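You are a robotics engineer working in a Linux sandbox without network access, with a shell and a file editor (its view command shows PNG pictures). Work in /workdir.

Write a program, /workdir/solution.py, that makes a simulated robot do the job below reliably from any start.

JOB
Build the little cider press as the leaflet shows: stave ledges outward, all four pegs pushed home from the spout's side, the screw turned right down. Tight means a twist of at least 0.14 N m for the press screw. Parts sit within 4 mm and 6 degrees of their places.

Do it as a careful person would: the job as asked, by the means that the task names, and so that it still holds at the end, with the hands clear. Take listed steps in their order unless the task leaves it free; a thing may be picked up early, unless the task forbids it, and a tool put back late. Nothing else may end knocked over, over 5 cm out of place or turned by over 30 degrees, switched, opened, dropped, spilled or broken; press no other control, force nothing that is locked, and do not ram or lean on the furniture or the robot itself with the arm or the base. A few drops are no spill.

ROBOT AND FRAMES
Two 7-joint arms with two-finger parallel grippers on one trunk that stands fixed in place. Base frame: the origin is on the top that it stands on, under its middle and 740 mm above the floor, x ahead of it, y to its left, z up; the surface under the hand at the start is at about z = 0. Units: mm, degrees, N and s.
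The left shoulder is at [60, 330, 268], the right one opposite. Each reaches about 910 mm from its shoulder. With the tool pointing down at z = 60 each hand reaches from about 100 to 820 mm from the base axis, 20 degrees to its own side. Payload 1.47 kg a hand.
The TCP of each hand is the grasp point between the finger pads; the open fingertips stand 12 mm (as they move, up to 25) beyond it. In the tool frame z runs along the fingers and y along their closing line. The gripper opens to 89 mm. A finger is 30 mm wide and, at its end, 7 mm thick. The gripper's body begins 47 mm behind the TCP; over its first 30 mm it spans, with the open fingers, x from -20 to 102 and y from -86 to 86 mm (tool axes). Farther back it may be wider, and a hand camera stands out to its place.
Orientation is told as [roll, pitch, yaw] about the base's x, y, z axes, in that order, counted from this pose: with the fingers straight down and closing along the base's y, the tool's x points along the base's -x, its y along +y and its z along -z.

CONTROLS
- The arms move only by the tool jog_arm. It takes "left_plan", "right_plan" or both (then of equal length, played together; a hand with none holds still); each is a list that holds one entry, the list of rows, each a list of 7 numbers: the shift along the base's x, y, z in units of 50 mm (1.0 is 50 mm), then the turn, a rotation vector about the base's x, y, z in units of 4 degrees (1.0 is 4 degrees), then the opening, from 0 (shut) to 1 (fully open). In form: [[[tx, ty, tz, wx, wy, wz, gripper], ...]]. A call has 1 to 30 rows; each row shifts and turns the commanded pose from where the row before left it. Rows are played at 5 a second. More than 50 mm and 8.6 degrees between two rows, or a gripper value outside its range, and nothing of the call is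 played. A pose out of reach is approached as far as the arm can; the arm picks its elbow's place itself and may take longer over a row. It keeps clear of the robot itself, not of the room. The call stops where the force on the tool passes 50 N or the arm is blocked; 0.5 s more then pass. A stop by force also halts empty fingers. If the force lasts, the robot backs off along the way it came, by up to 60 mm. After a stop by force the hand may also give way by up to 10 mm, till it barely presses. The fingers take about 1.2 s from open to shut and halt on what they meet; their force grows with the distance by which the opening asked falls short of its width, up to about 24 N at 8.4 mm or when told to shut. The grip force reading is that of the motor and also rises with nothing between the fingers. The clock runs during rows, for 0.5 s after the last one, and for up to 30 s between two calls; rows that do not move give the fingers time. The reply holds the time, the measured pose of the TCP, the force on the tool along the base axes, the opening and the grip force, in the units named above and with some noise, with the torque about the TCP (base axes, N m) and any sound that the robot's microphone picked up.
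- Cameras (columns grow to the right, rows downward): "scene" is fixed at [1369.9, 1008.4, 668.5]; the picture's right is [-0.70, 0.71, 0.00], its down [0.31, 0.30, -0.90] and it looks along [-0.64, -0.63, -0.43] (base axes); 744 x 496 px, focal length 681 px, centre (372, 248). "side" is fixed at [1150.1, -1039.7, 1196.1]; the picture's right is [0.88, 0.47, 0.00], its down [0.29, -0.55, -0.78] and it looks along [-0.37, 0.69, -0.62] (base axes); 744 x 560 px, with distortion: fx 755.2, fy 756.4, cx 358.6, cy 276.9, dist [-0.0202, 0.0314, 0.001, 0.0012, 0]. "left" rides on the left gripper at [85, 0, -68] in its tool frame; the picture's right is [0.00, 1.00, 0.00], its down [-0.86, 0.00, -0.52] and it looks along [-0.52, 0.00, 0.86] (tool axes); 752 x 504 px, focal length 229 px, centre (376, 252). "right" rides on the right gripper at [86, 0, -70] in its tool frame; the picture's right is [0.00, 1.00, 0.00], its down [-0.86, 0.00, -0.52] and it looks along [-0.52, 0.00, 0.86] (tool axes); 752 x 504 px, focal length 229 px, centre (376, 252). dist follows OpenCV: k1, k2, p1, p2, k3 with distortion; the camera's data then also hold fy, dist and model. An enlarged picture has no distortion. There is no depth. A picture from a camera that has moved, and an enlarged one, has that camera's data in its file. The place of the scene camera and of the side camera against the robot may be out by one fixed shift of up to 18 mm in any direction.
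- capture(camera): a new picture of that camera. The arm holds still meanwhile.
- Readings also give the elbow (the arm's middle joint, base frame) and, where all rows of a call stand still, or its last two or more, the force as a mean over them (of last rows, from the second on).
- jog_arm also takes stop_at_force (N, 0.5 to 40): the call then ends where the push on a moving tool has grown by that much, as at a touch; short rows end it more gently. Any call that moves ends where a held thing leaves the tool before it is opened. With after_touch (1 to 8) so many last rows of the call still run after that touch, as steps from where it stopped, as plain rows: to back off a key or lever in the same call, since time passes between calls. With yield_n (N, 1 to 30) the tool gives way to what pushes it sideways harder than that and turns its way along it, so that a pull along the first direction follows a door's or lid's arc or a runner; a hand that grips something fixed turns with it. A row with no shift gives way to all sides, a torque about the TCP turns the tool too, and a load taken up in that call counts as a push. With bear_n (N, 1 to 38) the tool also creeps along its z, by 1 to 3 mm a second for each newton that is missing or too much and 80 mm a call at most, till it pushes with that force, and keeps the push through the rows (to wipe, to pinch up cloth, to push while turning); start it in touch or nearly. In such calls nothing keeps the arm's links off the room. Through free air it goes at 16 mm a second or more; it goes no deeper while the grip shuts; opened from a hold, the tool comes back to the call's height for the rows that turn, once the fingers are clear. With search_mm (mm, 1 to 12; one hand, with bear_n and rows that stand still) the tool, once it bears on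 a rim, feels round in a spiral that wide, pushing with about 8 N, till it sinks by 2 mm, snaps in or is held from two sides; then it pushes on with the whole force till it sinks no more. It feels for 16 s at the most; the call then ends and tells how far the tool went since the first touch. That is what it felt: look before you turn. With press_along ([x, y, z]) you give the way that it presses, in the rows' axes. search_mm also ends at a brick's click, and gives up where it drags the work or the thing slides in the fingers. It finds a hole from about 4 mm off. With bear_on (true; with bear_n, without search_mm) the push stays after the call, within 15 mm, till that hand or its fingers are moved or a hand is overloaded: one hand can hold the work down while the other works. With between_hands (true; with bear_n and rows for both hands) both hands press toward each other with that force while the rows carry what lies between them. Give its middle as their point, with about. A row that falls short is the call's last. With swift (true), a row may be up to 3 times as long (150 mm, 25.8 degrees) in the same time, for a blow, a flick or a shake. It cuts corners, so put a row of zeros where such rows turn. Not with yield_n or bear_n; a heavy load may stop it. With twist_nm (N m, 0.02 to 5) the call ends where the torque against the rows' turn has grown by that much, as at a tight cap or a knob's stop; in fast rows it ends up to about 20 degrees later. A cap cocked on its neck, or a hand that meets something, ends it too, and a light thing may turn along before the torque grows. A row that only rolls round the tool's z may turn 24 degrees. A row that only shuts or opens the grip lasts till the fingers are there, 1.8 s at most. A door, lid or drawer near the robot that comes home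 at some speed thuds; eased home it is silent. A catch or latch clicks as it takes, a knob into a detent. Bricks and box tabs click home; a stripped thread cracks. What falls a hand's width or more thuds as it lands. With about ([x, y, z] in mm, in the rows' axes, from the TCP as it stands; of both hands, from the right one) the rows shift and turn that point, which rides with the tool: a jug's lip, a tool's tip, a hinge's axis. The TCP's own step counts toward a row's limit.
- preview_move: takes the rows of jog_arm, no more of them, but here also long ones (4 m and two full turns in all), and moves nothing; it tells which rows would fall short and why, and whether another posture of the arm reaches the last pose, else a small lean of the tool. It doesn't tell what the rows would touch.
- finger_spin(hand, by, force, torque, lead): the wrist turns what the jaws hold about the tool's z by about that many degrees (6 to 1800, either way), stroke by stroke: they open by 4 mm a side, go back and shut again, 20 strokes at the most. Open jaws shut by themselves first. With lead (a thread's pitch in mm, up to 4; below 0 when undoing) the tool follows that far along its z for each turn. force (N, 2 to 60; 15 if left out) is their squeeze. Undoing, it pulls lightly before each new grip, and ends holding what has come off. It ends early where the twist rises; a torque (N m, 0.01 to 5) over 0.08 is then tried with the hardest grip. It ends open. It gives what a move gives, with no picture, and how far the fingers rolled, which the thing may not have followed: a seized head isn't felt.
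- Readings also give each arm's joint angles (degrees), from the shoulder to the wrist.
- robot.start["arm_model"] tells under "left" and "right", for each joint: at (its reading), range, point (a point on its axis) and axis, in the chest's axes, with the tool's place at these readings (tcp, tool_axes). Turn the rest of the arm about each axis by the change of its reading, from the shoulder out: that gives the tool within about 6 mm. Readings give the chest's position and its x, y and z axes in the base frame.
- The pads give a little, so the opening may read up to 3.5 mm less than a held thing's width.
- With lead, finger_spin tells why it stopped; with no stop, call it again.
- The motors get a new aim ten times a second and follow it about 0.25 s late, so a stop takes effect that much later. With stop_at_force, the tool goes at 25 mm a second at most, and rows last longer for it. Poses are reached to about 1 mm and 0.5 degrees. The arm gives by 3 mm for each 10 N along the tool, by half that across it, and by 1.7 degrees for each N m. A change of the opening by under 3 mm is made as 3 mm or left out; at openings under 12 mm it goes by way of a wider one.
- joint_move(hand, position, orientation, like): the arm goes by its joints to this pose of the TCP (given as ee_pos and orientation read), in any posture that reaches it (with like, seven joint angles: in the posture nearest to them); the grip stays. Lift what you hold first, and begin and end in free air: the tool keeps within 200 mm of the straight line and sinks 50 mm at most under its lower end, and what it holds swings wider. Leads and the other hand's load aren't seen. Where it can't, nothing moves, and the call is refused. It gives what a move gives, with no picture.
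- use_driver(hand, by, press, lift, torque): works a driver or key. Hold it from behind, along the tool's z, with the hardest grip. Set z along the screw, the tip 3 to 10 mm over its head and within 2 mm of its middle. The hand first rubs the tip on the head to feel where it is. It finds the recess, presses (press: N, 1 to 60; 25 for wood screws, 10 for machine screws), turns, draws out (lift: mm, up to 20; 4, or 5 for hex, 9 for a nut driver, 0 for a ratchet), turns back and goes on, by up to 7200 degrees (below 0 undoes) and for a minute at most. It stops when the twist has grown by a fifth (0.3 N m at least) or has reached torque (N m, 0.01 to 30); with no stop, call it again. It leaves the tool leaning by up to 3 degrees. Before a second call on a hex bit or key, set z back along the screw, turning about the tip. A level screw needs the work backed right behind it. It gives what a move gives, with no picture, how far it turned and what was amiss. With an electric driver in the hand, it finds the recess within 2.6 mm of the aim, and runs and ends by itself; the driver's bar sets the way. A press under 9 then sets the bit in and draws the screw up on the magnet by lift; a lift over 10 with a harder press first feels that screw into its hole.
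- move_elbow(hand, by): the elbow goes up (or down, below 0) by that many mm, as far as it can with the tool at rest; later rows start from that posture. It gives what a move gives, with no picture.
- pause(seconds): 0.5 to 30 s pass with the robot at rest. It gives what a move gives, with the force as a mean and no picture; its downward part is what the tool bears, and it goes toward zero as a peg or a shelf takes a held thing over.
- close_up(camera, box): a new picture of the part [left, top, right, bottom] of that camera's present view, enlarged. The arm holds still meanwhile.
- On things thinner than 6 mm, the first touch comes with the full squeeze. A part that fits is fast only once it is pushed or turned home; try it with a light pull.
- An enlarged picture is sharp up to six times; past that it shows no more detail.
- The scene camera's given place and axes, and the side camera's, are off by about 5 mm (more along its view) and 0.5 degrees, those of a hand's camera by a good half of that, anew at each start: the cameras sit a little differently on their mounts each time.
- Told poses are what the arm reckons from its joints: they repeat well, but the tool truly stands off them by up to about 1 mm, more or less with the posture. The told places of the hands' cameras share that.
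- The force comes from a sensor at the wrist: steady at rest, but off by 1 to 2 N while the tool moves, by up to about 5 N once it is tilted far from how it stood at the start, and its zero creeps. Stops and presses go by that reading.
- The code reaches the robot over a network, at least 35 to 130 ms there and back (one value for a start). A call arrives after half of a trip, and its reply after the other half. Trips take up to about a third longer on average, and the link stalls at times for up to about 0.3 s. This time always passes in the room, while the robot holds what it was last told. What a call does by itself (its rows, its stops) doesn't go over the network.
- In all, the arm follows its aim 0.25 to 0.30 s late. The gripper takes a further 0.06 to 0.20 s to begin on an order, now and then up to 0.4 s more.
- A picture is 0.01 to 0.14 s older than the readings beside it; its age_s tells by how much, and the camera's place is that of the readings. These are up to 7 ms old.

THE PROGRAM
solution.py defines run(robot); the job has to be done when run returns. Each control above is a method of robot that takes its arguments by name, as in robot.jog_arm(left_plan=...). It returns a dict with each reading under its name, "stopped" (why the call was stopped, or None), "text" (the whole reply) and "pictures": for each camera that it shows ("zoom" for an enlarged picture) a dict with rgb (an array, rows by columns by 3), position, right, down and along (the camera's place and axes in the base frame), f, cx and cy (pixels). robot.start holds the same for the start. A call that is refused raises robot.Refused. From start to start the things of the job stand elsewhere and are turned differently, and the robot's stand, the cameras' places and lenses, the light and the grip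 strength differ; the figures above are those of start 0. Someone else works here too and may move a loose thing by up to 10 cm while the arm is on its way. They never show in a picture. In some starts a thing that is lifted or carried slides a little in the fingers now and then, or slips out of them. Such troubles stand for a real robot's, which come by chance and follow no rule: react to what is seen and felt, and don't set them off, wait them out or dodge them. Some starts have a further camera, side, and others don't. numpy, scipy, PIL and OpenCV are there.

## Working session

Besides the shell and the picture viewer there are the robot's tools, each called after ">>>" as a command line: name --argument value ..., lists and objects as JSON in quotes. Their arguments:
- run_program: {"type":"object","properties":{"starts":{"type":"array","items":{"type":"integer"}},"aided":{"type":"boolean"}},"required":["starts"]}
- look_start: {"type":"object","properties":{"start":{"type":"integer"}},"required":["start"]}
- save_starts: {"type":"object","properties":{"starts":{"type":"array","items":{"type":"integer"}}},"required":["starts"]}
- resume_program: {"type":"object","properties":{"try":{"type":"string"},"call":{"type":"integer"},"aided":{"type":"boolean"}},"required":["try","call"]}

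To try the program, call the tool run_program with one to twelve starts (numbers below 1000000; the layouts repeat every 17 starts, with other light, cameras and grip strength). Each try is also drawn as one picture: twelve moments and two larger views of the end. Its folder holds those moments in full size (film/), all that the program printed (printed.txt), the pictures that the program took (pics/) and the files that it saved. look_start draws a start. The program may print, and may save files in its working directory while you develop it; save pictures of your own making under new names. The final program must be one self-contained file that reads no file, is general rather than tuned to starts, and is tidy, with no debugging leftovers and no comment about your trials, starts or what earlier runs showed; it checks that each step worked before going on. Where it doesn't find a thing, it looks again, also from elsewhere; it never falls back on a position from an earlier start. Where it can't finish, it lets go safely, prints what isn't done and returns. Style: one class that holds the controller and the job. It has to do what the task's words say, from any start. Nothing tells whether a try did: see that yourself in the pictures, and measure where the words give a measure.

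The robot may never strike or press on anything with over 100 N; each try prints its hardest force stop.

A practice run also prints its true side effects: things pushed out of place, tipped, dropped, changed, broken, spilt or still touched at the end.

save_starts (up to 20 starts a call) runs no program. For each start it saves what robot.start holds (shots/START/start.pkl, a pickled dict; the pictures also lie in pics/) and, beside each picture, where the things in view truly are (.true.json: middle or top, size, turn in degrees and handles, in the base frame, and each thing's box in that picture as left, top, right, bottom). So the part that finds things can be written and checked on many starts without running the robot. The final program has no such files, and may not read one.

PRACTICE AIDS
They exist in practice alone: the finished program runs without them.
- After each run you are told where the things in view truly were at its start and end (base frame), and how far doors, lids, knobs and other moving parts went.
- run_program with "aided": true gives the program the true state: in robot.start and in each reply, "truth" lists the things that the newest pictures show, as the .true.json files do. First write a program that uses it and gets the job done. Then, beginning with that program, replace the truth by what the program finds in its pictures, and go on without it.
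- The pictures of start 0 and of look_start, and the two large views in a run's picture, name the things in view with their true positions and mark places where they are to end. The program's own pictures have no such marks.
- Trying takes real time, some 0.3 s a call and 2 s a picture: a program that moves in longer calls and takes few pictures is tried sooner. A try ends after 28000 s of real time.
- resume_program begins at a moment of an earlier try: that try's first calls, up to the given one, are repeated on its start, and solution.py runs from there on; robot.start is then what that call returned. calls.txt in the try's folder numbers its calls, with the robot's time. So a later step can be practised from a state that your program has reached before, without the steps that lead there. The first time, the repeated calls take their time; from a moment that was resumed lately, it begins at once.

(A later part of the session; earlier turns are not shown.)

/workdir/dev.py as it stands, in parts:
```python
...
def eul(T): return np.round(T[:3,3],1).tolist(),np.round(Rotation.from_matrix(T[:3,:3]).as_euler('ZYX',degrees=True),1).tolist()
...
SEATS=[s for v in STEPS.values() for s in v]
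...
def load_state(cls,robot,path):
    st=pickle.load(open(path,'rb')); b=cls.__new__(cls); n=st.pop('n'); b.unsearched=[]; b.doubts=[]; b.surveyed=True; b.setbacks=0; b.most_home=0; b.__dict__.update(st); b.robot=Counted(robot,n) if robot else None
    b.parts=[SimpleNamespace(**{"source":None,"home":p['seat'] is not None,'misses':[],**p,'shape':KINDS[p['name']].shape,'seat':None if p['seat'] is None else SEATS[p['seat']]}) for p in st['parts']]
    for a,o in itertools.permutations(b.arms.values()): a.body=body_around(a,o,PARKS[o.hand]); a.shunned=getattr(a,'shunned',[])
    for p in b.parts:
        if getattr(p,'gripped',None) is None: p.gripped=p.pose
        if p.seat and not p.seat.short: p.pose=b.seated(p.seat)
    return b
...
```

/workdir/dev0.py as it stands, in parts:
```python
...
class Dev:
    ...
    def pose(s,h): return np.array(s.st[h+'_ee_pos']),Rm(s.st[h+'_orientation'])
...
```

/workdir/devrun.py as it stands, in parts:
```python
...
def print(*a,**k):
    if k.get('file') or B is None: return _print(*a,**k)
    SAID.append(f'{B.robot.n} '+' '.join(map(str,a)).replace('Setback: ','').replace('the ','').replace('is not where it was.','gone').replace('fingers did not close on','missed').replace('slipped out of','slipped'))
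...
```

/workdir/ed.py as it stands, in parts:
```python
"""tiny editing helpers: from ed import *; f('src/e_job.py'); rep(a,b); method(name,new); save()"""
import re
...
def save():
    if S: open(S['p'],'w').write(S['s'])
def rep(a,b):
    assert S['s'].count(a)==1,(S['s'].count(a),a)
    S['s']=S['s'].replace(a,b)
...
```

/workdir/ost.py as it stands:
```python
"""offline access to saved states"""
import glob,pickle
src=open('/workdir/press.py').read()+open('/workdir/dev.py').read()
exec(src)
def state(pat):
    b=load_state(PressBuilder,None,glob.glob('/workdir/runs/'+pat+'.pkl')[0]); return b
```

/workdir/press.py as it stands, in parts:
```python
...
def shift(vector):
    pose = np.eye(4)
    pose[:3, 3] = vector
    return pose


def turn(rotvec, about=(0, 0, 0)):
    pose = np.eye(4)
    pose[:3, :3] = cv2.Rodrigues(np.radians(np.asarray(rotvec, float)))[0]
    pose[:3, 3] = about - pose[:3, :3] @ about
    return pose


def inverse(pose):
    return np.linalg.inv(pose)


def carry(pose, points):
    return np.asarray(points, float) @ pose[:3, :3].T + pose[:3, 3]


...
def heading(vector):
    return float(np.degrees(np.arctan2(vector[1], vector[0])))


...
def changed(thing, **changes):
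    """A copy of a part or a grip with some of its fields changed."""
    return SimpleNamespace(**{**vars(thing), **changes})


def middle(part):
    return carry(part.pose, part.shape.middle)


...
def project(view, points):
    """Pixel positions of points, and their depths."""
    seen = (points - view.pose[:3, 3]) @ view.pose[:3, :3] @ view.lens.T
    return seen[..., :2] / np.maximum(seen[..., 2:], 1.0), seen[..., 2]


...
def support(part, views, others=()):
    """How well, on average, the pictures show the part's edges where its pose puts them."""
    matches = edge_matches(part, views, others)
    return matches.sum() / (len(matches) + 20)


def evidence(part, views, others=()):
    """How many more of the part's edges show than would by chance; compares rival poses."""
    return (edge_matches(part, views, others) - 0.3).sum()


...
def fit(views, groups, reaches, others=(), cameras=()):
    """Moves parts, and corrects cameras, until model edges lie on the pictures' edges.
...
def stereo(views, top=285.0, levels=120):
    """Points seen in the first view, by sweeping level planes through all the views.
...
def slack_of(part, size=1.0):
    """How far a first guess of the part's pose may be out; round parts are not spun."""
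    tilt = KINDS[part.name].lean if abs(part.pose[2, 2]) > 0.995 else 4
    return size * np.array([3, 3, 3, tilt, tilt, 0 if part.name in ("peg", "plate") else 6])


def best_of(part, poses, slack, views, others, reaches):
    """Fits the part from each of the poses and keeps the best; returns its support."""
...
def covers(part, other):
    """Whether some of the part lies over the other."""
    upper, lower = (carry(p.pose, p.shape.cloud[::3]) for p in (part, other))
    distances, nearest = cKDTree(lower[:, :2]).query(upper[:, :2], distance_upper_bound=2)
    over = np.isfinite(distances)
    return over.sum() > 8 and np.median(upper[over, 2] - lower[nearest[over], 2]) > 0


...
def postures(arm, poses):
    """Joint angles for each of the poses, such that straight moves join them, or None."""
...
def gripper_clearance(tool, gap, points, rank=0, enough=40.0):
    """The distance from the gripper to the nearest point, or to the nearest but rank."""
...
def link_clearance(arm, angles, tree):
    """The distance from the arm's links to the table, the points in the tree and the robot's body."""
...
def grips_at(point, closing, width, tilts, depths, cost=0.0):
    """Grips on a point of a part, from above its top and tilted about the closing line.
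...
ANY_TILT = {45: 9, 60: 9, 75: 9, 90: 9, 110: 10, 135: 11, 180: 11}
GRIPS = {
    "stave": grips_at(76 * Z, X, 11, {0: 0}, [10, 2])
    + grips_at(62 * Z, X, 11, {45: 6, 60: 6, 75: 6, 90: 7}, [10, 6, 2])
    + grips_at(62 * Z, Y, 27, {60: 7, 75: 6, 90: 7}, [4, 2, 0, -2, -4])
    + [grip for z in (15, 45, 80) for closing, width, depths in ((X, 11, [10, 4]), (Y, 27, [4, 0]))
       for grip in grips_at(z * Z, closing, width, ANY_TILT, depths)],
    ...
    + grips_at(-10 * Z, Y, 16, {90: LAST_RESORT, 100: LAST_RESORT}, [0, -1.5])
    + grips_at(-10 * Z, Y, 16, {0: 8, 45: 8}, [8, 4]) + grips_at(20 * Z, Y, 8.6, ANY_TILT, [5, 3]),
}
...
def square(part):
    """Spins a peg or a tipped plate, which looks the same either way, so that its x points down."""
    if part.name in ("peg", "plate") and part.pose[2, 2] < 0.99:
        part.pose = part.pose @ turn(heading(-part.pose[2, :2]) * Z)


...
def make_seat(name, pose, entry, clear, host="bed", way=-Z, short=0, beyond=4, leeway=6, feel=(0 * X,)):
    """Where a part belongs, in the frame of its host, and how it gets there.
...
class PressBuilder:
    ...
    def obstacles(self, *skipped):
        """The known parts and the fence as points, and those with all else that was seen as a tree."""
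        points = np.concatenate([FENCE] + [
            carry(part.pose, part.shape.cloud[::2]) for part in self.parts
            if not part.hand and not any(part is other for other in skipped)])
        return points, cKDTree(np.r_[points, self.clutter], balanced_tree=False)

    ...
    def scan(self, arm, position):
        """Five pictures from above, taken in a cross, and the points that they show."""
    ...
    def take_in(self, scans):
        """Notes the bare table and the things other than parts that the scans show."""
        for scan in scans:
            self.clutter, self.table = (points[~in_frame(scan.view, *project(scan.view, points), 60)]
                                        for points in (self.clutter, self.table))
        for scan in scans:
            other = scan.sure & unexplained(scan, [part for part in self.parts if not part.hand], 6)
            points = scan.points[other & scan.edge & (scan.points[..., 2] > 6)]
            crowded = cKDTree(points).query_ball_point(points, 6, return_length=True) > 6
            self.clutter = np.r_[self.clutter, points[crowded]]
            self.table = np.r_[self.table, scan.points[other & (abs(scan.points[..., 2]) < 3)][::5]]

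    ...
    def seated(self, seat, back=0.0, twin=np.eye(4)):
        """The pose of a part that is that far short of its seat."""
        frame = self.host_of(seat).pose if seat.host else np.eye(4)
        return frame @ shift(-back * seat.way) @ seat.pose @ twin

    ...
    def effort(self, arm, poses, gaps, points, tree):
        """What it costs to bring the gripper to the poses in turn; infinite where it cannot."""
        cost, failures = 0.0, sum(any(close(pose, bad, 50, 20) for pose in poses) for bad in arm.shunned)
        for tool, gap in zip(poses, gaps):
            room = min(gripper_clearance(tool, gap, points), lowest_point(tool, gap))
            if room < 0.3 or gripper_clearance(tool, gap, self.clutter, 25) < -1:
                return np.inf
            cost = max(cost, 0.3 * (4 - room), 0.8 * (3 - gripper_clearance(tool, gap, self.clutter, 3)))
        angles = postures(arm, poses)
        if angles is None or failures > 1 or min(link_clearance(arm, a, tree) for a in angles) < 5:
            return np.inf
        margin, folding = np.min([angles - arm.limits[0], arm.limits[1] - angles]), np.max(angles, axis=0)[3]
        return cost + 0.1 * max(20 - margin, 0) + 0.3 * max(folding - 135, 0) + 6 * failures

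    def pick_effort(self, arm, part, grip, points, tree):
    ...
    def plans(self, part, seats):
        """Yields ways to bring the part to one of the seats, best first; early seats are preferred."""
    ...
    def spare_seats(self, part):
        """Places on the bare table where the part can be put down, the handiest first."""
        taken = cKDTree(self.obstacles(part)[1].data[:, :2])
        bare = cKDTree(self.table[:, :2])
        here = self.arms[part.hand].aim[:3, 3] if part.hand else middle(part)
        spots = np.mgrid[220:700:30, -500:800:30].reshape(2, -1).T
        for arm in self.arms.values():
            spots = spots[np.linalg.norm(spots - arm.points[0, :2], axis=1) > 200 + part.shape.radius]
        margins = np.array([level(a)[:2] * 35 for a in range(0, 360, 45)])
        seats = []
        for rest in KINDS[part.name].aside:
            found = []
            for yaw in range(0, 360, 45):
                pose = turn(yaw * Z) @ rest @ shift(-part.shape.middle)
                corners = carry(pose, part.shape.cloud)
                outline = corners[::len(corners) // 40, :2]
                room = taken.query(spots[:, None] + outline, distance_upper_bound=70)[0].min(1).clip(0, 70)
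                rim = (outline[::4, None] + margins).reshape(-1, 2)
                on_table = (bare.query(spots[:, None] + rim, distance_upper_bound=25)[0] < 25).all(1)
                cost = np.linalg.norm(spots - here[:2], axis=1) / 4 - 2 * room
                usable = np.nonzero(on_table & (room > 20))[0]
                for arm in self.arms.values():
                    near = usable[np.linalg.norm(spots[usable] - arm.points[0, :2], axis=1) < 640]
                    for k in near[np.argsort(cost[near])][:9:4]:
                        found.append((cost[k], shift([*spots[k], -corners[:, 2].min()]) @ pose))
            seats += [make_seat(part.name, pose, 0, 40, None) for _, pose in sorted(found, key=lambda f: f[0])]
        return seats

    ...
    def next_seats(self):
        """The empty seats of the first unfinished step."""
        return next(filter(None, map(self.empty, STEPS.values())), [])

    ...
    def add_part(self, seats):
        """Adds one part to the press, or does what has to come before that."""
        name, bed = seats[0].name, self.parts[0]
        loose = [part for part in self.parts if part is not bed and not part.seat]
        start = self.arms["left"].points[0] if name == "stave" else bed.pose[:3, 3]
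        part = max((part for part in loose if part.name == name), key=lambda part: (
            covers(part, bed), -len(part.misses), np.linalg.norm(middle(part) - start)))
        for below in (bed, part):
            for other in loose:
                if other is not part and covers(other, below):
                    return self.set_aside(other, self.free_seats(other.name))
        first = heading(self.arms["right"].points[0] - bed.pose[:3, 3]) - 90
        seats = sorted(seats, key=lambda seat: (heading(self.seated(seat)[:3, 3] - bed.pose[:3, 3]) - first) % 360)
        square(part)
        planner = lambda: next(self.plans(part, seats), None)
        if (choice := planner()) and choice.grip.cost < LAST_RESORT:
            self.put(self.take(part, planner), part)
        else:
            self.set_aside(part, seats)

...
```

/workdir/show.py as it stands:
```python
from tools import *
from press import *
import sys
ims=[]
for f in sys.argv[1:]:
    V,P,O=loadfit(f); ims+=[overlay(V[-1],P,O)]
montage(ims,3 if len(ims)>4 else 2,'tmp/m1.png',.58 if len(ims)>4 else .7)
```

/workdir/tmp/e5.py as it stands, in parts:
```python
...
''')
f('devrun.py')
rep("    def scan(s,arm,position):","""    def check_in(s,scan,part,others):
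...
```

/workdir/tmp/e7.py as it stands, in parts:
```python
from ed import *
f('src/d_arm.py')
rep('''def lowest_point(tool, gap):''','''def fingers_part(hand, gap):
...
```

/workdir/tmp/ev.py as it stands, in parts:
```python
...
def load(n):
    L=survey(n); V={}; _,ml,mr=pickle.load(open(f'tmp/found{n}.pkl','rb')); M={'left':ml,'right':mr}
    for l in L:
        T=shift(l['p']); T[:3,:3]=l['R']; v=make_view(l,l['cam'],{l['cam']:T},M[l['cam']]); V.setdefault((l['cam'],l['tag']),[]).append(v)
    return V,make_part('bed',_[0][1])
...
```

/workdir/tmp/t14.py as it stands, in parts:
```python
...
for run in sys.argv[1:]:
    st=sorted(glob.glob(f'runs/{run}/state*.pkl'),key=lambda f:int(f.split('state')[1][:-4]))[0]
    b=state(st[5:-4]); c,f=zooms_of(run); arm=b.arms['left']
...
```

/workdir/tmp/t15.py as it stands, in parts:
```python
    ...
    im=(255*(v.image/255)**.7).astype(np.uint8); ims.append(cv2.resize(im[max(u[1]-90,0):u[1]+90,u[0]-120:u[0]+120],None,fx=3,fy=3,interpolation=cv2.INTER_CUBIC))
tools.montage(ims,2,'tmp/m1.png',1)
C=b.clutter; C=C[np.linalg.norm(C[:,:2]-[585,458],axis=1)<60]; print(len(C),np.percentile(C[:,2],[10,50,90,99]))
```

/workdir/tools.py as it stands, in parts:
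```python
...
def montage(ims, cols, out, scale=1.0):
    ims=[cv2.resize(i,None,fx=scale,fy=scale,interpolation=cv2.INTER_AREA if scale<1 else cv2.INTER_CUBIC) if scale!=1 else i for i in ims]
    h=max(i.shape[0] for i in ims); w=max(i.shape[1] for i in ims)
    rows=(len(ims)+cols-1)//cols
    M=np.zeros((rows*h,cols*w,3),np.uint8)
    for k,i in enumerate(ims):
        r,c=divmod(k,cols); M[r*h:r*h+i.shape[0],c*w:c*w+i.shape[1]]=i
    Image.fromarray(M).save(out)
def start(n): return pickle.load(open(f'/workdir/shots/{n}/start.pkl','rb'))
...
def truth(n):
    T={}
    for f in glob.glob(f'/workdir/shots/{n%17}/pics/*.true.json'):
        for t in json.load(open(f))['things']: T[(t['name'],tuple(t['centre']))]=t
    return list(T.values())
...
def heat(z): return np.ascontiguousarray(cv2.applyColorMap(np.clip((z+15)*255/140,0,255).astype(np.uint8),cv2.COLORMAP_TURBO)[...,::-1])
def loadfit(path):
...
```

```bash
cd /workdir; cat > tmp/t20.py <<'E'
from ost import *
for n in (539,561,582):
    b=state(f'037_start152/state{n}')
    print(n,'bed',eul(b.parts[0].pose), [i for i,s in enumerate(SEATS) if any(s is x for x in b.next_seats())])
    for p in b.parts:
        if p.name=='peg' and not p.seat:
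            square(p); c=next(b.plans(p,b.next_seats()),None)
            print('  ',eul(p.pose),len(p.misses),c and (c.arm.hand,round(c.cost,1),c.grip.cost))
E
./p tmp/t20.py; grep -n '^#' runs/037_start152/log.txt | grep -i 'exc\|found peg\|aside' | cut -c1-160 | head -20
```

```text
539 bed ([492.1, 227.4, 0.2], [2.1, 0.1, 0.0]) [15]
   ([663.2, 351.4, 9.3], [-7.4, 86.1, 180.0]) 0 None
   ([598.0, 436.5, 23.0], [-179.9, 89.7, -0.0]) 0 None
   ([471.8, 58.7, 7.2], [-45.2, 88.9, 180.0]) 0 None
561 bed ([492.1, 227.4, 0.2], [2.1, 0.1, 0.0]) [15]
   ([663.2, 351.4, 9.3], [-7.4, 86.1, 180.0]) 0 None
   ([564.1, 39.8, 6.8], [0.1, 89.8, 0.0]) 0 None
   ([471.8, 58.7, 7.2], [-45.2, 88.9, 180.0]) 0 None
582 bed ([492.1, 227.4, 0.2], [2.1, 0.1, 0.0]) [15]
   ([663.2, 351.4, 9.3], [-7.4, 86.1, 180.0]) 0 None
   ([564.7, 70.6, 7.9], [-179.4, 89.7, 180.0]) 0 None
   ([471.8, 58.7, 7.2], [-45.2, 88.9, 180.0]) 0 None
89:#   found peg ([663.2, 351.4, 9.3], [-61.7, 83.3, 125.9]) 0.67
90:#   found peg ([598.7, 435.9, 24.1], [-93.5, 82.6, 86.3]) 0.58
91:#   found peg ([599.2, 519.7, 23.9], [90.5, 87.1, -89.6]) 0.56
92:#   found peg ([599.6, 477.8, 22.6], [-17.5, 84.5, 162.1]) 0.51
534:# 517 aside peg
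560:# 539 aside peg
586:# 561 aside peg
611:# 582 aside peg
629:# EXC there is no free way for the left arm
631:# 596 aside peg
632:# EXC 'types.SimpleNamespace' object has no attribute 'cost'
```

```bash
cd /workdir; cat > tmp/t20.py <<'E'
from ost import *
b=state(f'037_start152/state539')
seat=b.next_seats()[0]; print(eul(b.seated(seat)))
for p in b.parts:
    if not p.seat: print(p.name,eul(p.pose))
p=[p for p in b.parts if p.name=='peg' and not p.seat][-1]
points,tree=b.obstacles(p)
for arm in b.arms.values():
  for g in GRIPS['peg'][:14:3]+GRIPS['peg'][27:42:3]:
    tools=[b.seated(seat,back)@g.pose for back in (seat.clear,seat.entry,seat.short)]
    poses=tools+[tools[-1],tools[-1]@shift(-50*Z)]; gaps=[g.width]*3+[g.width+8]*2
    A=postures(arm,poses)
    print(arm.hand,eul(tools[0]),[round(gripper_clearance(t,w,points),1) for t,w in zip(poses,gaps)],[round(gripper_clearance(t,w,b.clutter,25),1) for t,w in zip(poses,gaps)],A and round(min(link_clearance(arm,a,tree) for a in A)))
c=b.clutter; m=(abs(c[:,0]-610)<100)&(abs(c[:,1]-110)<100); print(m.sum(), np.percentile(c[m],[5,25,50,75,95],axis=0))
E
./p tmp/t20.py; ls runs/037_start152/ | head; ls runs/037_start152/film | head -20
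```

```text
([610.9, 207.7, 35.1], [173.8, 89.9, 81.7])
bed ([492.1, 227.4, 0.2], [2.1, 0.1, 0.0])
beam ([471.3, 615.7, 10.9], [-168.0, -0.7, -0.1])
screw ([422.4, -58.2, 114.8], [-89.3, 0.7, -0.3])
peg ([663.2, 351.4, 9.3], [-61.7, 83.3, 125.9])
peg ([598.0, 436.5, 23.0], [-92.1, 82.6, 87.8])
peg ([471.8, 58.7, 7.2], [-40.4, 88.9, -175.1])
left ([614.0, 122.3, 16.0], [92.1, -0.0, 0.1]) [np.float64(13.8), np.float64(6.0), np.float64(6.0), np.float64(6.0), np.float64(17.9)] [40.0, 40.0, 40.0, 40.0, 40.0] None
left ([614.1, 122.2, 56.2], [-87.9, 0.0, 179.9]) [np.float64(28.3), np.float64(18.8), np.float64(-12.8), np.float64(-12.8), np.float64(-10.9)] [40.0, 40.0, 40.0, 40.0, 40.0] -32
left ([614.2, 118.9, 53.9], [-87.9, 10.0, 179.9]) [np.float64(28.5), np.float64(25.6), np.float64(0.8), np.float64(0.8), np.float64(9.4)] [np.float64(38.3), 40.0, 40.0, 40.0, 40.0] -33
left ([614.1, 118.6, 14.3], [92.1, 10.0, 0.1]) [np.float64(18.6), np.float64(10.0), np.float64(5.5), np.float64(5.5), np.float64(17.4)] [40.0, 40.0, 40.0, 40.0, 40.0] None
left ([614.2, 117.3, 16.6], [92.1, 15.0, 0.1]) [np.float64(20.7), np.float64(10.3), np.float64(2.0), np.float64(2.1), np.float64(15.5)] [40.0, 40.0, 40.0, 40.0, 40.0] None
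left ([614.4, 111.7, 53.3], [-88.0, 30.0, 179.9]) [np.float64(33.9), np.float64(27.6), np.float64(16.3), np.float64(13.4), np.float64(34.0)] [np.float64(31.0), np.float64(30.9), 40.0, 40.0, 40.0] 5
left ([614.0, 122.3, 16.0], [-87.9, 0.0, -0.1]) [np.float64(13.8), np.float64(6.0), np.float64(6.0), np.float64(6.0), np.float64(17.9)] [40.0, 40.0, 40.0, 40.0, 40.0] None
left ([614.1, 122.2, 56.2], [92.1, -0.0, -179.9]) [np.float64(-16.2), np.float64(-16.7), np.float64(-16.7), np.float64(-16.7), np.float64(-17.0)] [40.0, 40.0, 40.0, 40.0, 40.0] -32
left ([614.2, 118.9, 53.9], [92.1, -10.0, -179.9]) [np.float64(0.1), np.float64(-13.6), np.float64(-16.7), np.float64(-16.7), np.float64(-17.0)] [np.float64(38.3), 40.0, 40.0, 40.0, 40.0] -33
left ([614.1, 118.6, 14.3], [-87.9, -10.0, -0.1]) [np.float64(18.6), np.float64(10.0), np.float64(5.5), np.float64(5.5), np.float64(17.4)] [np.float64(37.8), 40.0, 40.0, 40.0, 40.0] None
right ([614.0, 122.3, 16.0], [92.1, -0.0, 0.1]) [np.float64(13.8), np.float64(6.0), np.float64(6.0), np.float64(6.0), np.float64(17.9)] [40.0, 40.0, 40.0, 40.0, 40.0] None
right ([614.1, 122.2, 56.2], [-87.9, 0.0, 179.9]) [np.float64(28.3), np.float64(18.8), np.float64(-12.8), np.float64(-12.8), np.float64(-10.9)] [40.0, 40.0, 40.0, 40.0, 40.0] None
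right ([614.2, 118.9, 53.9], [-87.9, 10.0, 179.9]) [np.float64(28.5), np.float64(25.6), np.float64(0.8), np.float64(0.8), np.float64(9.4)] [np.float64(38.3), 40.0, 40.0, 40.0, 40.0] -55
right ([614.1, 118.6, 14.3], [92.1, 10.0, 0.1]) [np.float64(18.6), np.float64(10.0), np.float64(5.5), np.float64(5.5), np.float64(17.4)] [40.0, 40.0, 40.0, 40.0, 40.0] None
right ([614.2, 117.3, 16.6], [92.1, 15.0, 0.1]) [np.float64(20.7), np.float64(10.3), np.float64(2.0), np.float64(2.1), np.float64(15.5)] [40.0, 40.0, 40.0, 40.0, 40.0] None
right ([614.4, 111.7, 53.3], [-88.0, 30.0, 179.9]) [np.float64(33.9), np.float64(27.6), np.float64(16.3), np.float64(13.4), np.float64(34.0)] [np.float64(31.0), np.float64(30.9), 40.0, 40.0, 40.0] 50
right ([614.0, 122.3, 16.0], [-87.9, 0.0, -0.1]) [np.float64(13.8), np.float64(6.0), np.float64(6.0), np.float64(6.0), np.float64(17.9)] [40.0, 40.0, 40.0, 40.0, 40.0] None
right ([614.1, 122.2, 56.2], [92.1, -0.0, -179.9]) [np.float64(-16.2), np.float64(-16.7), np.float64(-16.7), np.float64(-16.7), np.float64(-17.0)] [40.0, 40.0, 40.0, 40.0, 40.0] None
right ([614.2, 118.9, 53.9], [92.1, -10.0, -179.9]) [np.float64(0.1), np.float64(-13.6), np.float64(-16.7), np.float64(-16.7), np.float64(-17.0)] [np.float64(38.3), 40.0, 40.0, 40.0, 40.0] -55
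right ([614.1, 118.6, 14.3], [-87.9, -10.0, -0.1]) [np.float64(18.6), np.float64(10.0), np.float64(5.5), np.float64(5.5), np.float64(17.4)] [np.float64(37.8), 40.0, 40.0, 40.0, 40.0] None
39 [[565.99 103.55   6.22]
 [566.2  132.06   8.96]
 [566.49 140.73 279.03]
 [665.39 147.12 279.77]
 [680.08 151.69 280.53]]
calls.txt
film
film.png
fit0015_scan.pkl
fit0047_scan.pkl
fit0058_scan.pkl
fit0092_scan.pkl
fit0103_scan.pkl
fit0114_scan.pkl
fit0115_scene.pkl
00_0s.png
01_36s.png
02_77s.png
03_100s.png
04_173s.png
05_248s.png
06_353s.png
07_491s.png
08_691s.png
09_810s.png
10_980s.png
11_1121s.png
```

```bash
cd /workdir; cat > tmp/t21.py <<'E'
from ost import *
import re,tools
ims=[]
for d in sorted(glob.glob('runs/03[67]_start*'))[:20]:
    fs=sorted(glob.glob(d+'/state*.pkl'),key=lambda s:int(re.findall(r'state(\d+)',s)[0]))
    if len(fs)<2: continue
    b=load_state(PressBuilder,None,fs[1]); c=b.clutter
    im=np.full((300,440,3),30,np.uint8)
    c=c[np.argsort(c[:,2])]
    col=tools.heat((c[:,2:3]/2.2))[:,0]
    for p,k in zip(c,col):
        cv2.circle(im,(int((850-p[1])/3.2),int((850-p[0])/3.0)),1+int(p[2]>130),tuple(int(x) for x in k),-1)
    cv2.putText(im,d[-3:],(5,20),0,.7,(255,255,255),2); ims.append(im)
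tools.montage(ims,4,'tmp/m1.png')
E
./p tmp/t21.py
```

```text
(no output)
```

View /workdir/tmp/m1.png

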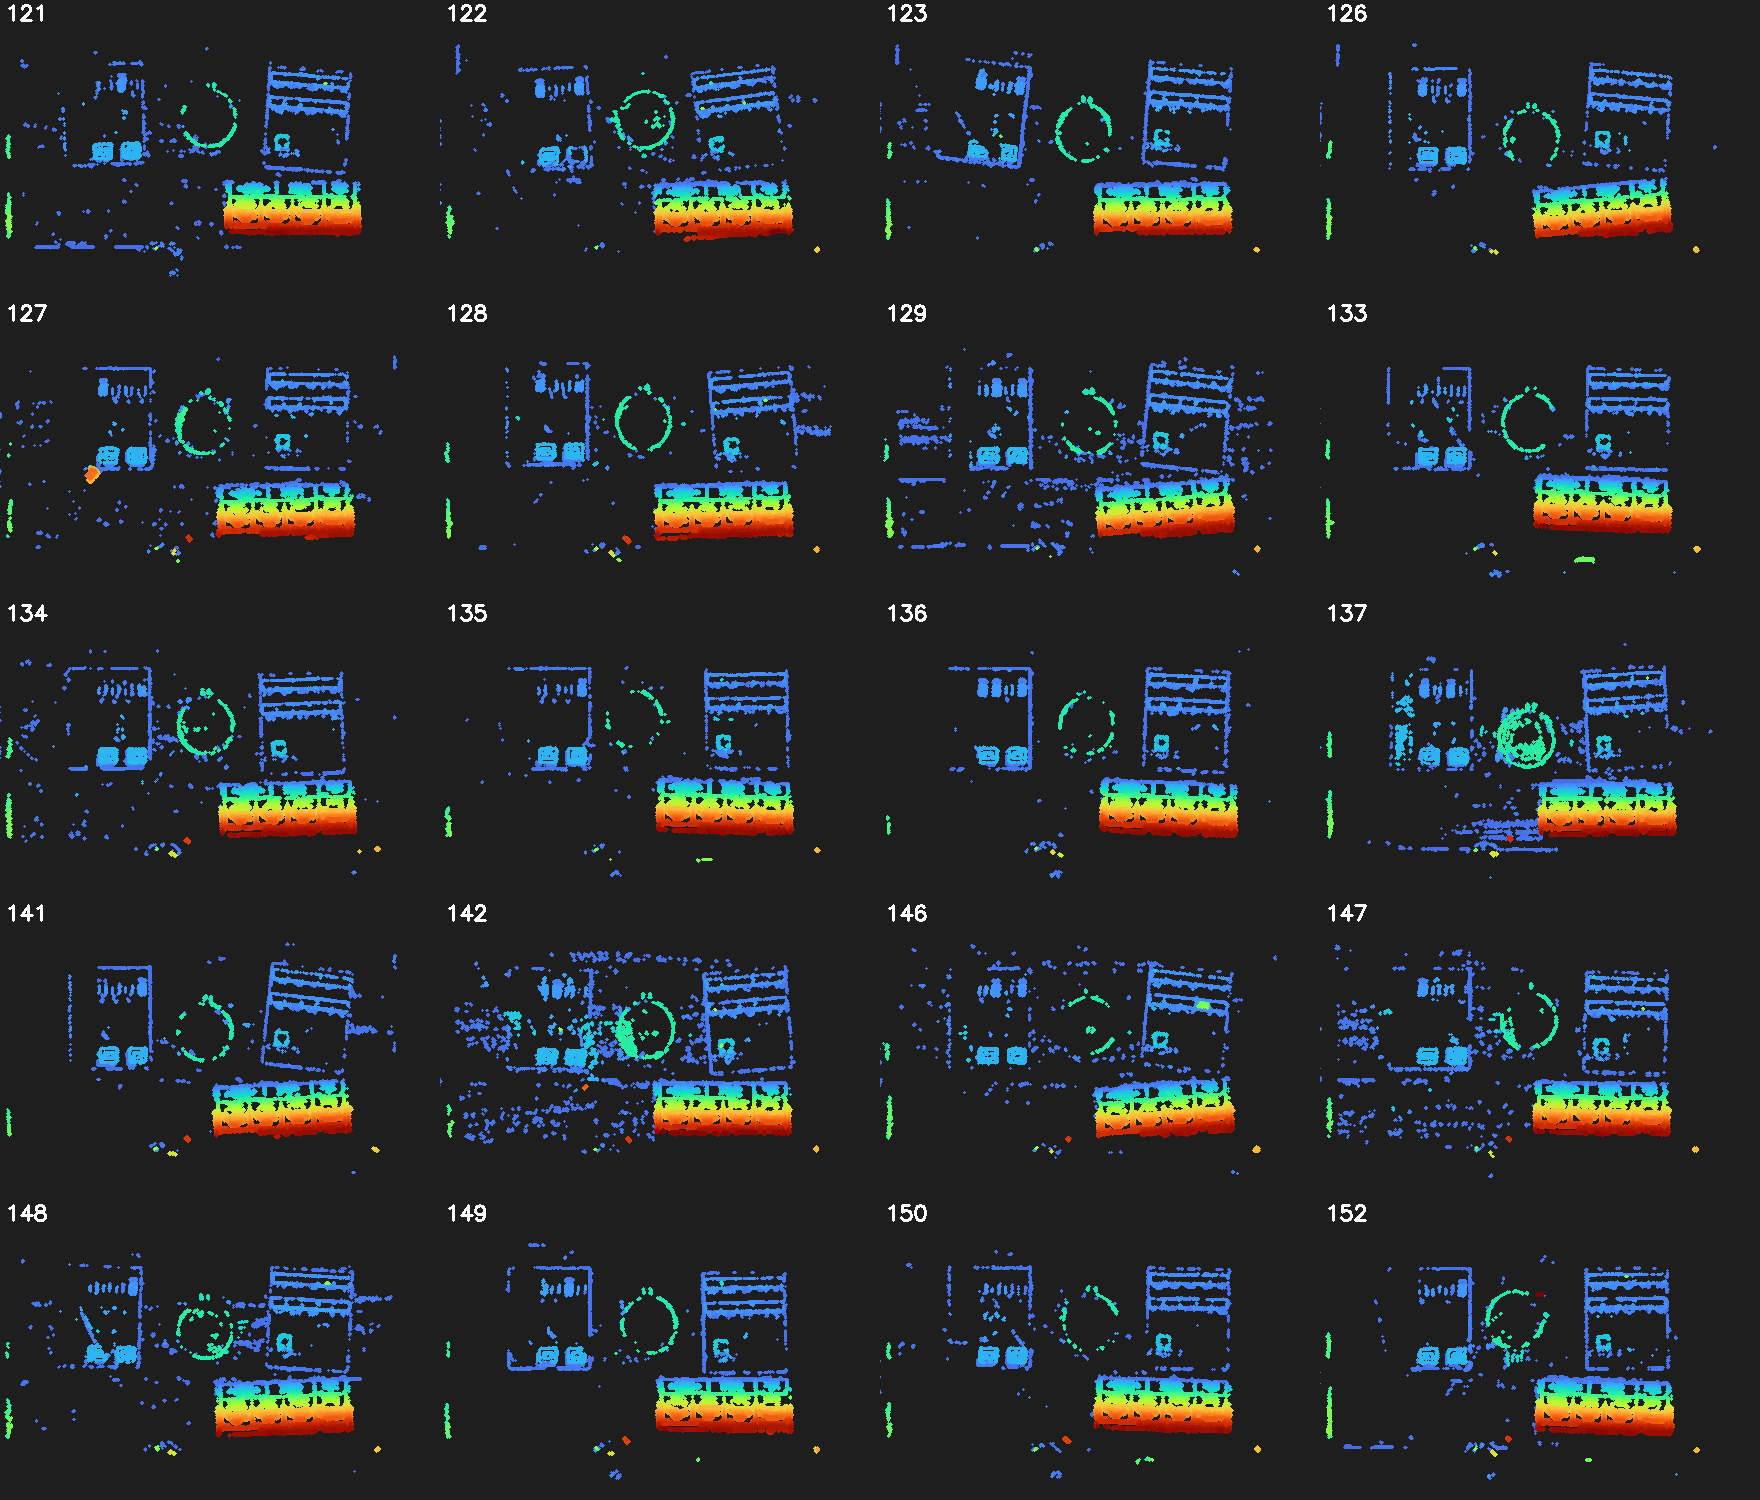

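```bash
cd /workdir; cat > tmp/t22.py <<'E'
from ost import *
import re,tools
ims=[]
for run,pt in (('037_start152',[566.5,141,279.5]),('036_start127',None),('037_start146',None)):
    fs=sorted(glob.glob(f'runs/{run}/state*.pkl'),key=lambda s:int(re.findall(r'state(\d+)',s)[0]))
    b=load_state(PressBuilder,None,fs[1]); c=b.clutter
    m=(c[:,2]>110)&(c[:,0]>320)&(c[:,1]<780); print(run,m.sum(),np.median(c[m],0), [p.name for p in b.parts].count('upright'),[p.name for p in b.parts].count('stave'))
    pt=np.median(c[m],0)
    for f in sorted(glob.glob(f'runs/{run}/fit*_scan.pkl'))[:6]:
        V,_,_=tools.loadfit(f[5:]) if 0 else (None,None,None)
        V,_=pickle.load(open(f,'rb')); views=[SimpleNamespace(**{**v,'image':cv2.GaussianBlur(cv2.imdecode(v['image'],1).astype(np.float32),(0,0),.7)}) for v in V]
        u,d=project(views[0],pt[None]); u=u[0]
        if 0<u[0]<views[0].image.shape[1] and 0<u[1]<views[0].image.shape[0]:
            sc=stereo(views); n=(np.linalg.norm(sc.points-pt,axis=-1)<10)&sc.sure
            r,cc=int(u[1]/2),int(u[0]/2); print('  ',f[-18:],u.round(),n.sum(),'z there',sc.points[r,cc].round(),sc.sure[r,cc])
            if n.sum()>5:
                im=np.uint8(views[0].image).copy(); cv2.circle(im,(int(u[0]),int(u[1])),20,(255,0,0),1); ims.append(im)
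tools.montage(ims,2,'tmp/m1.png')
E
./p tmp/t22.py
```

```text
037_start152 22 [566.26 146.48 279.74] 2 10
036_start127 207 [328.69 549.77 182.89] 1 10
   7/fit0053_scan.pkl [289. 284.] 82 z there [329. 551. 179.] True
037_start146 5 [ 529.56 -187.37  111.13] 2 10
   6/fit0092_scan.pkl [458. 188.] 63 z there [ 530. -187.  108.] True
   6/fit0103_scan.pkl [448. 467.] 64 z there [ 529. -187.  110.] True
```

View /workdir/tmp/m1.png

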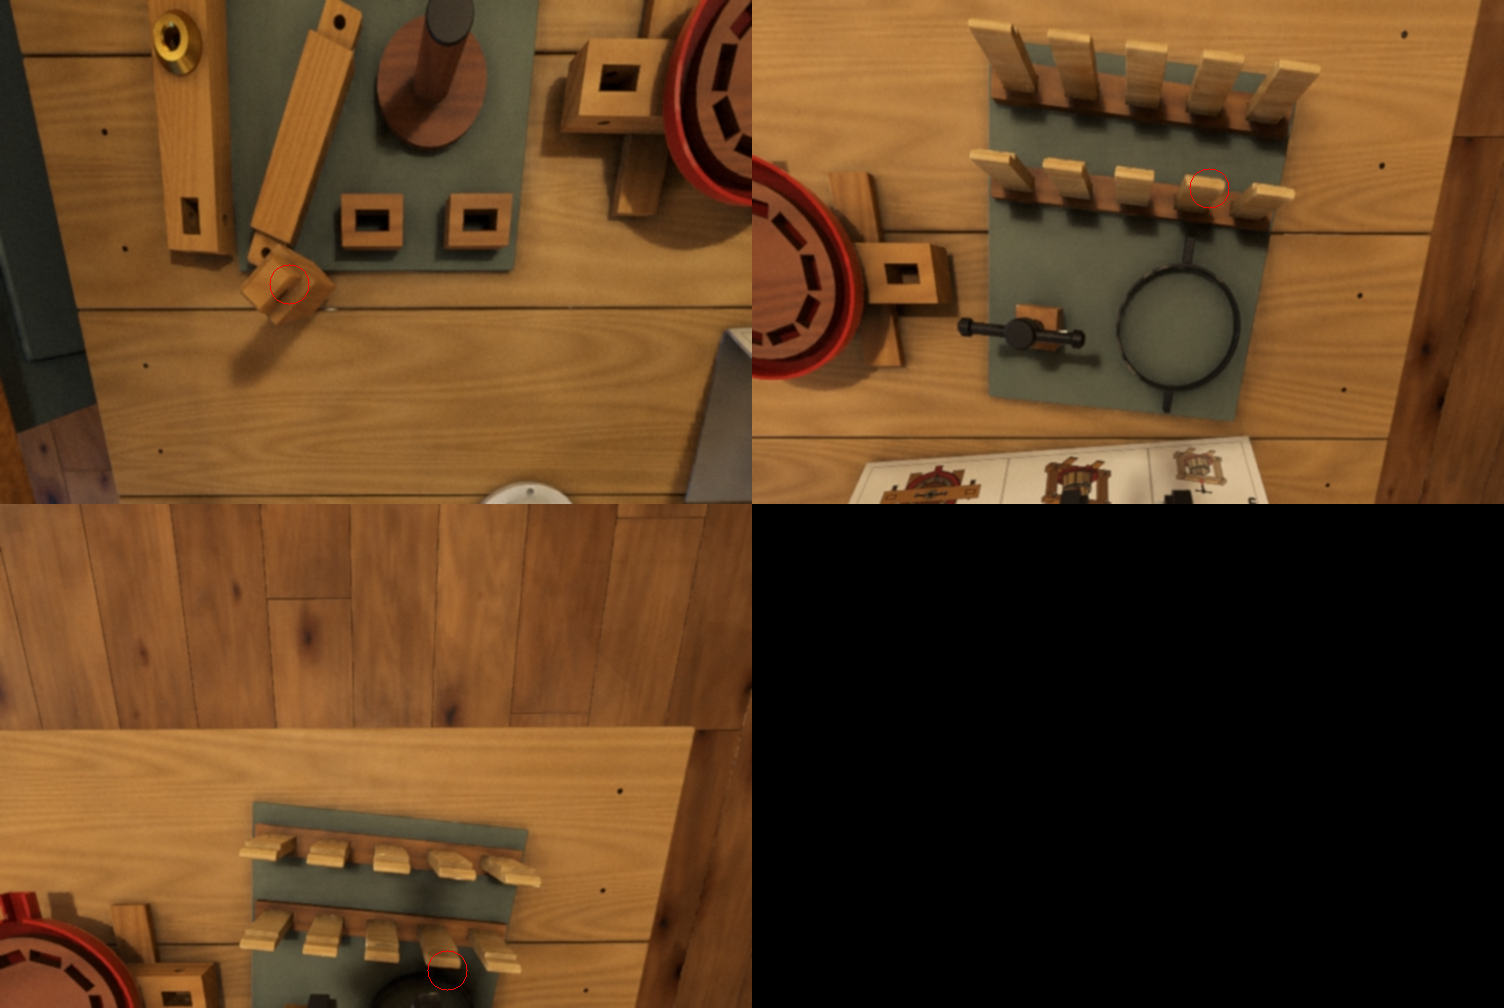

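```bash
cd /workdir; cat > tmp/e1.py <<'E'
from ed import *
f('src/e_job.py')
rep("points = scan.points[other & scan.edge & (scan.points[..., 2] > 6)]","points = scan.points[other & scan.edge & (scan.points[..., 2] > 6) & (scan.points[..., 2] < 272)]")
rep("""        return cost + 0.1 * max(20 - margin, 0) + 0.3 * max(folding - 135, 0) + 6 * failures
""","""        roofed = any(gripper_clearance(shift(z * Z) @ poses[0], gaps[0], points, 2) < 4 for z in (40, 80, 120, 160))
        return (cost + 0.1 * max(20 - margin, 0) + 3 * (margin < 3) + 0.3 * max(folding - 135, 0)
                + 6 * failures + 8 * roofed)
""")
rep("seats += [make_seat(part.name, pose, 0, 40, None) for _, pose in sorted(found, key=lambda f: f[0])]",
    "seats += [make_seat(part.name, pose, 0, 40, None, short=1.5, beyond=5.5)\n                      for _, pose in sorted(found, key=lambda f: f[0])]")
rep("""        part = max((part for part in loose if part.name == name), key=lambda part: (
            covers(part, bed), -len(part.misses), np.linalg.norm(middle(part) - start)))
""","""        doubted = lambda part: sum(np.linalg.norm(middle(part) - place) < 25 for place in self.doubts)
        part = max((part for part in loose if part.name == name), key=lambda part: (
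            covers(part, bed), -len(part.misses) - doubted(part), part.source is not None,
            np.linalg.norm(middle(part) - start)))
""")
f('src/d_arm.py')
rep("""+ grips_at(20 * Z, Y, 8.6, ANY_TILT, [5, 3]),""","""
    + [grip for z in (20, 42) for grip in grips_at(z * Z, Y, 8.6, ANY_TILT, [5, 3], (z - 20) / 5)],""")
rep("[8, 4]) \n","[8, 4])\n")
f('devrun.py')
rep("round(c.cost,1)","round(getattr(c,'cost',-1),1)")
save()
E
./p tmp/e1.py; ./p build.py
cat > tmp/t23.py <<'E'
import tools,glob,numpy as np,time,sys
from press import *
def dif(A,B):
    D=inverse(A)@B; return np.r_[D[:3,3],Rotation.from_matrix(D[:3,:3]).as_rotvec(degrees=True)].round(2)
np.set_printoptions(suppress=True,linewidth=200)
n=0;t=0
for f in sorted(glob.glob('runs/03[67]_start*[68]/fit*_inspect.pkl')):
    V,P,O=tools.loadfit(f[5:]); p=P[0]; a=p.pose; s0=support(p,V,O); e0=evidence(p,V,O); t0=time.time()
    s=best_of(p,[turn(k*Z,middle(p))@a for k in (0,-150/p.shape.radius,150/p.shape.radius)],slack_of(p,.5),V,O,(1,.7,.5,.3)); n+=1; t+=time.time()-t0
    d=dif(a,p.pose)
    if abs(d[3:]).max()>.5 or abs(d[:3]).max()>.6: print(f[5:],p.name,d,round(s0,2),round(s,2),round(e0),round(evidence(p,V,O)))
print(n,t/n)
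E
./p tmp/t23.py | head -40
```

```text
036_start126/fit0133_inspect.pkl stave [-0.09 -0.16 -0.38 -0.02 -0.01 -0.59] 0.64 0.63 133 133
036_start126/fit0381_inspect.pkl plate [-0.02 -0.01  0.02 -0.    0.01 -2.2 ] 0.7 0.7 180 181
037_start136/fit0120_inspect.pkl stave [ 0.13  0.13 -0.29 -0.01 -0.04 -0.64] 0.69 0.69 154 157
037_start136/fit0192_inspect.pkl stave [-0.06 -0.1  -0.27 -0.01 -0.03 -0.56] 0.68 0.68 147 149
037_start136/fit0332_inspect.pkl stave [-0.19 -0.38 -0.42  0.01  0.03 -0.76] 0.62 0.63 122 125
037_start146/fit0169_inspect.pkl stave [-0.02 -0.06 -0.19  0.02 -0.02 -0.51] 0.65 0.65 139 139
037_start146/fit0218_inspect.pkl stave [ 0.12  0.12  0.29  0.01 -0.03  0.61] 0.66 0.66 142 143
037_start146/fit0492_inspect.pkl plate [ 0.01  0.02 -0.    0.01 -0.01  2.2 ] 0.74 0.74 197 198
111 0.0836270285082293
```

```bash
cd /workdir; ls runs/037_start136/fit03*insp*; grep -n '^#' runs/037_start136/log.txt | awk -F: '$1>280' | sed -n 1,200p | grep -B3 -A1 'caught' | cut -c1-200 | head -20; cat > tmp/t24.py <<'E'
import tools,glob,numpy as np,time,sys
from press import *
def dif(A,B):
    D=inverse(A)@B; return np.r_[D[:3,3],Rotation.from_matrix(D[:3,:3]).as_rotvec(degrees=True)].round(2)
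np.set_printoptions(suppress=True,linewidth=200)
for f in ['037_start136/fit0308_inspect.pkl','037_start136/fit032*_inspect.pkl']:
    V,P,O=tools.loadfit(f); p=P[0]; a=p.pose; print(f,heading(a[:3,0]),a[:3,3])
    for k in range(-6,7,2):
        q=changed(p); s=best_of(q,[turn(k*Z,middle(p))@a],slack_of(p,.5),V,O,(1,.7,.5,.3)); print(k,dif(a,q.pose),round(s,2),round(evidence(q,V,O)))
E
./p tmp/t24.py; ./p show.py '037_start136/fit0308*'
```

```text
runs/037_start136/fit0308_inspect.pkl
runs/037_start136/fit0320_inspect.pkl
runs/037_start136/fit0332_inspect.pkl
runs/037_start136/fit0356_inspect.pkl
runs/037_start136/fit0381_inspect.pkl
295:#state 303 ['stave']
296:# inspect stave ([612.3, -35.2, 11.1], [-2.0, 0.1, 0.1]) left grip ([0.0, 0.0, 91.0], [90.0, 0.0, 180.0]) 11
300:#  fit inspect stave [-0.92  1.19  2.23 -0.07  0.05 -3.46] s0.58/0.61
308:# EXC the stave is caught
309:#state 315 ['stave']
310:# inspect stave ([538.3, -81.6, 11.4], [-1.9, -0.1, 0.0]) left grip ([0.0, 0.0, 91.0], [90.0, 0.0, 180.0]) 11
314:#  fit inspect stave [-0.93  0.63  2.04 -0.07  0.16 -3.38] s0.59/0.61
322:# EXC the stave is caught
323:#state 327 ['stave']
037_start136/fit0308_inspect.pkl -5.477446480813907 [611.41600596 -33.93655182  13.34133364]
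-6 [-0.05  0.03  0.21  0.02  0.   -0.31] 0.63 121
-4 [-0.04  0.02  0.28  0.01 -0.   -0.2 ] 0.63 121
-2 [-0.03  0.01  0.48  0.    0.   -0.13] 0.63 122
0 [-0.01 -0.    0.42 -0.   -0.   -0.03] 0.63 123
2 [ 0.02 -0.02  0.19 -0.02  0.    0.16] 0.63 123
4 [ 0.08 -0.07  0.09 -0.03  0.01  0.43] 0.63 124
6 [ 0.48 -0.5  -0.83 -0.02  0.01  2.2 ] 0.63 121
037_start136/fit032*_inspect.pkl -5.328897439415598 [537.43270783 -80.96302238  13.41895556]
-6 [-0.08  0.03  0.03  0.02  0.02 -0.47] 0.63 113
-4 [-0.07  0.03  0.16  0.01  0.02 -0.31] 0.63 114
-2 [-0.05  0.02  0.24  0.01  0.02 -0.18] 0.63 115
0 [-0.03  0.01  0.19 -0.    0.02 -0.05] 0.63 115
2 [-0.   -0.02  0.06 -0.01  0.02  0.13] 0.64 116
4 [ 0.16 -0.05 -0.17 -0.03  0.03  0.94] 0.64 116
6 [ 0.58 -0.48 -1.   -0.01  0.02  2.73] 0.64 116
```

View /workdir/tmp/m1.png

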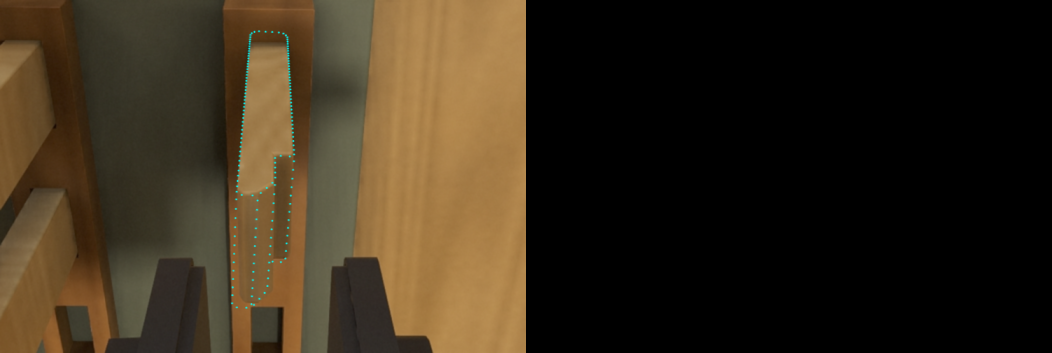

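```bash
cd /workdir; cat > tmp/t25.py <<'E'
import tools,glob,numpy as np,time,sys,re
from press import *
np.set_printoptions(suppress=True,linewidth=200,precision=2)
R=[]
def err(pose,T):
    m=carry(pose,[0,0,48]); t=min(T,key=lambda t:np.linalg.norm(np.array(t['centre'])-m)); c=np.array(t['centre'])
    d=(m-c)@pose[:3,:3]; y=t['turn']; y=y[-1] if isinstance(y,list) else y
    return np.r_[d,(heading(pose[:3,0])-y+45)%90-45]
for f in sorted(glob.glob('runs/03[67]_start*/fit*_inspect.pkl'))[int(sys.argv[1])::2]:
    n=int(re.findall(r'start(\d+)',f)[0])
    if n==137: continue
    V,P,O=tools.loadfit(f[5:]); p=P[0]
    if p.name!='stave' or p.pose[2,2]<.99: continue
    T=[t for t in tools.truth(n) if 'stave' in t['name']]
    if not R: print(T[0])
    e0,e1=err(p.before,T),err(p.pose,T)
    if abs(e0[:3]).max()>8 or abs(e1[:3]).max()>8: continue
    q=changed(p,pose=p.before)
    if q.pose[:3,0]@p.pose[:3,0]<0: q.pose=q.pose@turn(180*Z)
    fit(V,[([q],slack_of(q)*[.5,.5,.1,1,1,.1])],(3,2,1.5,1,.7,.5,.4,.3),O)
    R.append(np.r_[n,e0,e1,err(q.pose,T),evidence(p,V,O),evidence(q,V,O)])
np.save(f'tmp/r{sys.argv[1]}.npy',R)
E
./p tmp/t25.py 0 & ./p tmp/t25.py 1; wait; cat > tmp/t26.py <<'E'
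import numpy as np
np.set_printoptions(suppress=True,linewidth=200,precision=2)
R=np.r_[np.load('tmp/r0.npy'),np.load('tmp/r1.npy')]; print(len(R))
for k,nm in((1,'survey'),(5,'inspect'),(9,'tight')):
    print(nm,'mean',R[:,k:k+4].mean(0),'sd',R[:,k:k+4].std(0),'max',abs(R[:,k:k+4]).max(0))
m=(abs(R[:,[4,8,12]]).max(1)>1.5); print(R[m])
print(np.percentile(R[:,13]-R[:,14],[0,5,50,95,100]))
E
./p tmp/t26.py
```

```text
{'name': 'basket stave', 'centre': [602.0, -241.0, 58.0], 'size': [11.0, 27.0, 96.0], 'yaw': -4.0, 'tilt': 0, 'foot_top_z': [10.0, 106.0], 'box': [79, 291, 138, 320]}
{'name': 'basket stave', 'centre': [602.0, -241.0, 58.0], 'size': [11.0, 27.0, 96.0], 'yaw': -4.0, 'tilt': 0, 'foot_top_z': [10.0, 106.0], 'box': [79, 291, 138, 320]}Traceback (most recent call last):
  File "/workdir/tmp/t25.py", line 16, in <module>
    e0,e1=err(p.before,T),err(p.pose,T)
          ~~~^^^^^^^^^^^^
  File "/workdir/tmp/t25.py", line 7, in err
    d=(m-c)@pose[:3,:3]; y=t['turn']; y=y[-1] if isinstance(y,list) else y
                           ~^^^^^^^^
KeyError: 'turn'
Traceback (most recent call last):
  File "/workdir/tmp/t25.py", line 16, in <module>
    e0,e1=err(p.before,T),err(p.pose,T)
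          ~~~^^^^^^^^^^^^
  File "/workdir/tmp/t25.py", line 7, in err
    d=(m-c)@pose[:3,:3]; y=t['turn']; y=y[-1] if isinstance(y,list) else y
                           ~^^^^^^^^
KeyError: 'turn'
Traceback (most recent call last):
  File "/workdir/tmp/t26.py", line 3, in <module>
    R=np.r_[np.load('tmp/r0.npy'),np.load('tmp/r1.npy')]; print(len(R))
            ~~~~~~~^^^^^^^^^^^^^^
FileNotFoundError: [Errno 2] No such file or directory: 'tmp/r0.npy'
```

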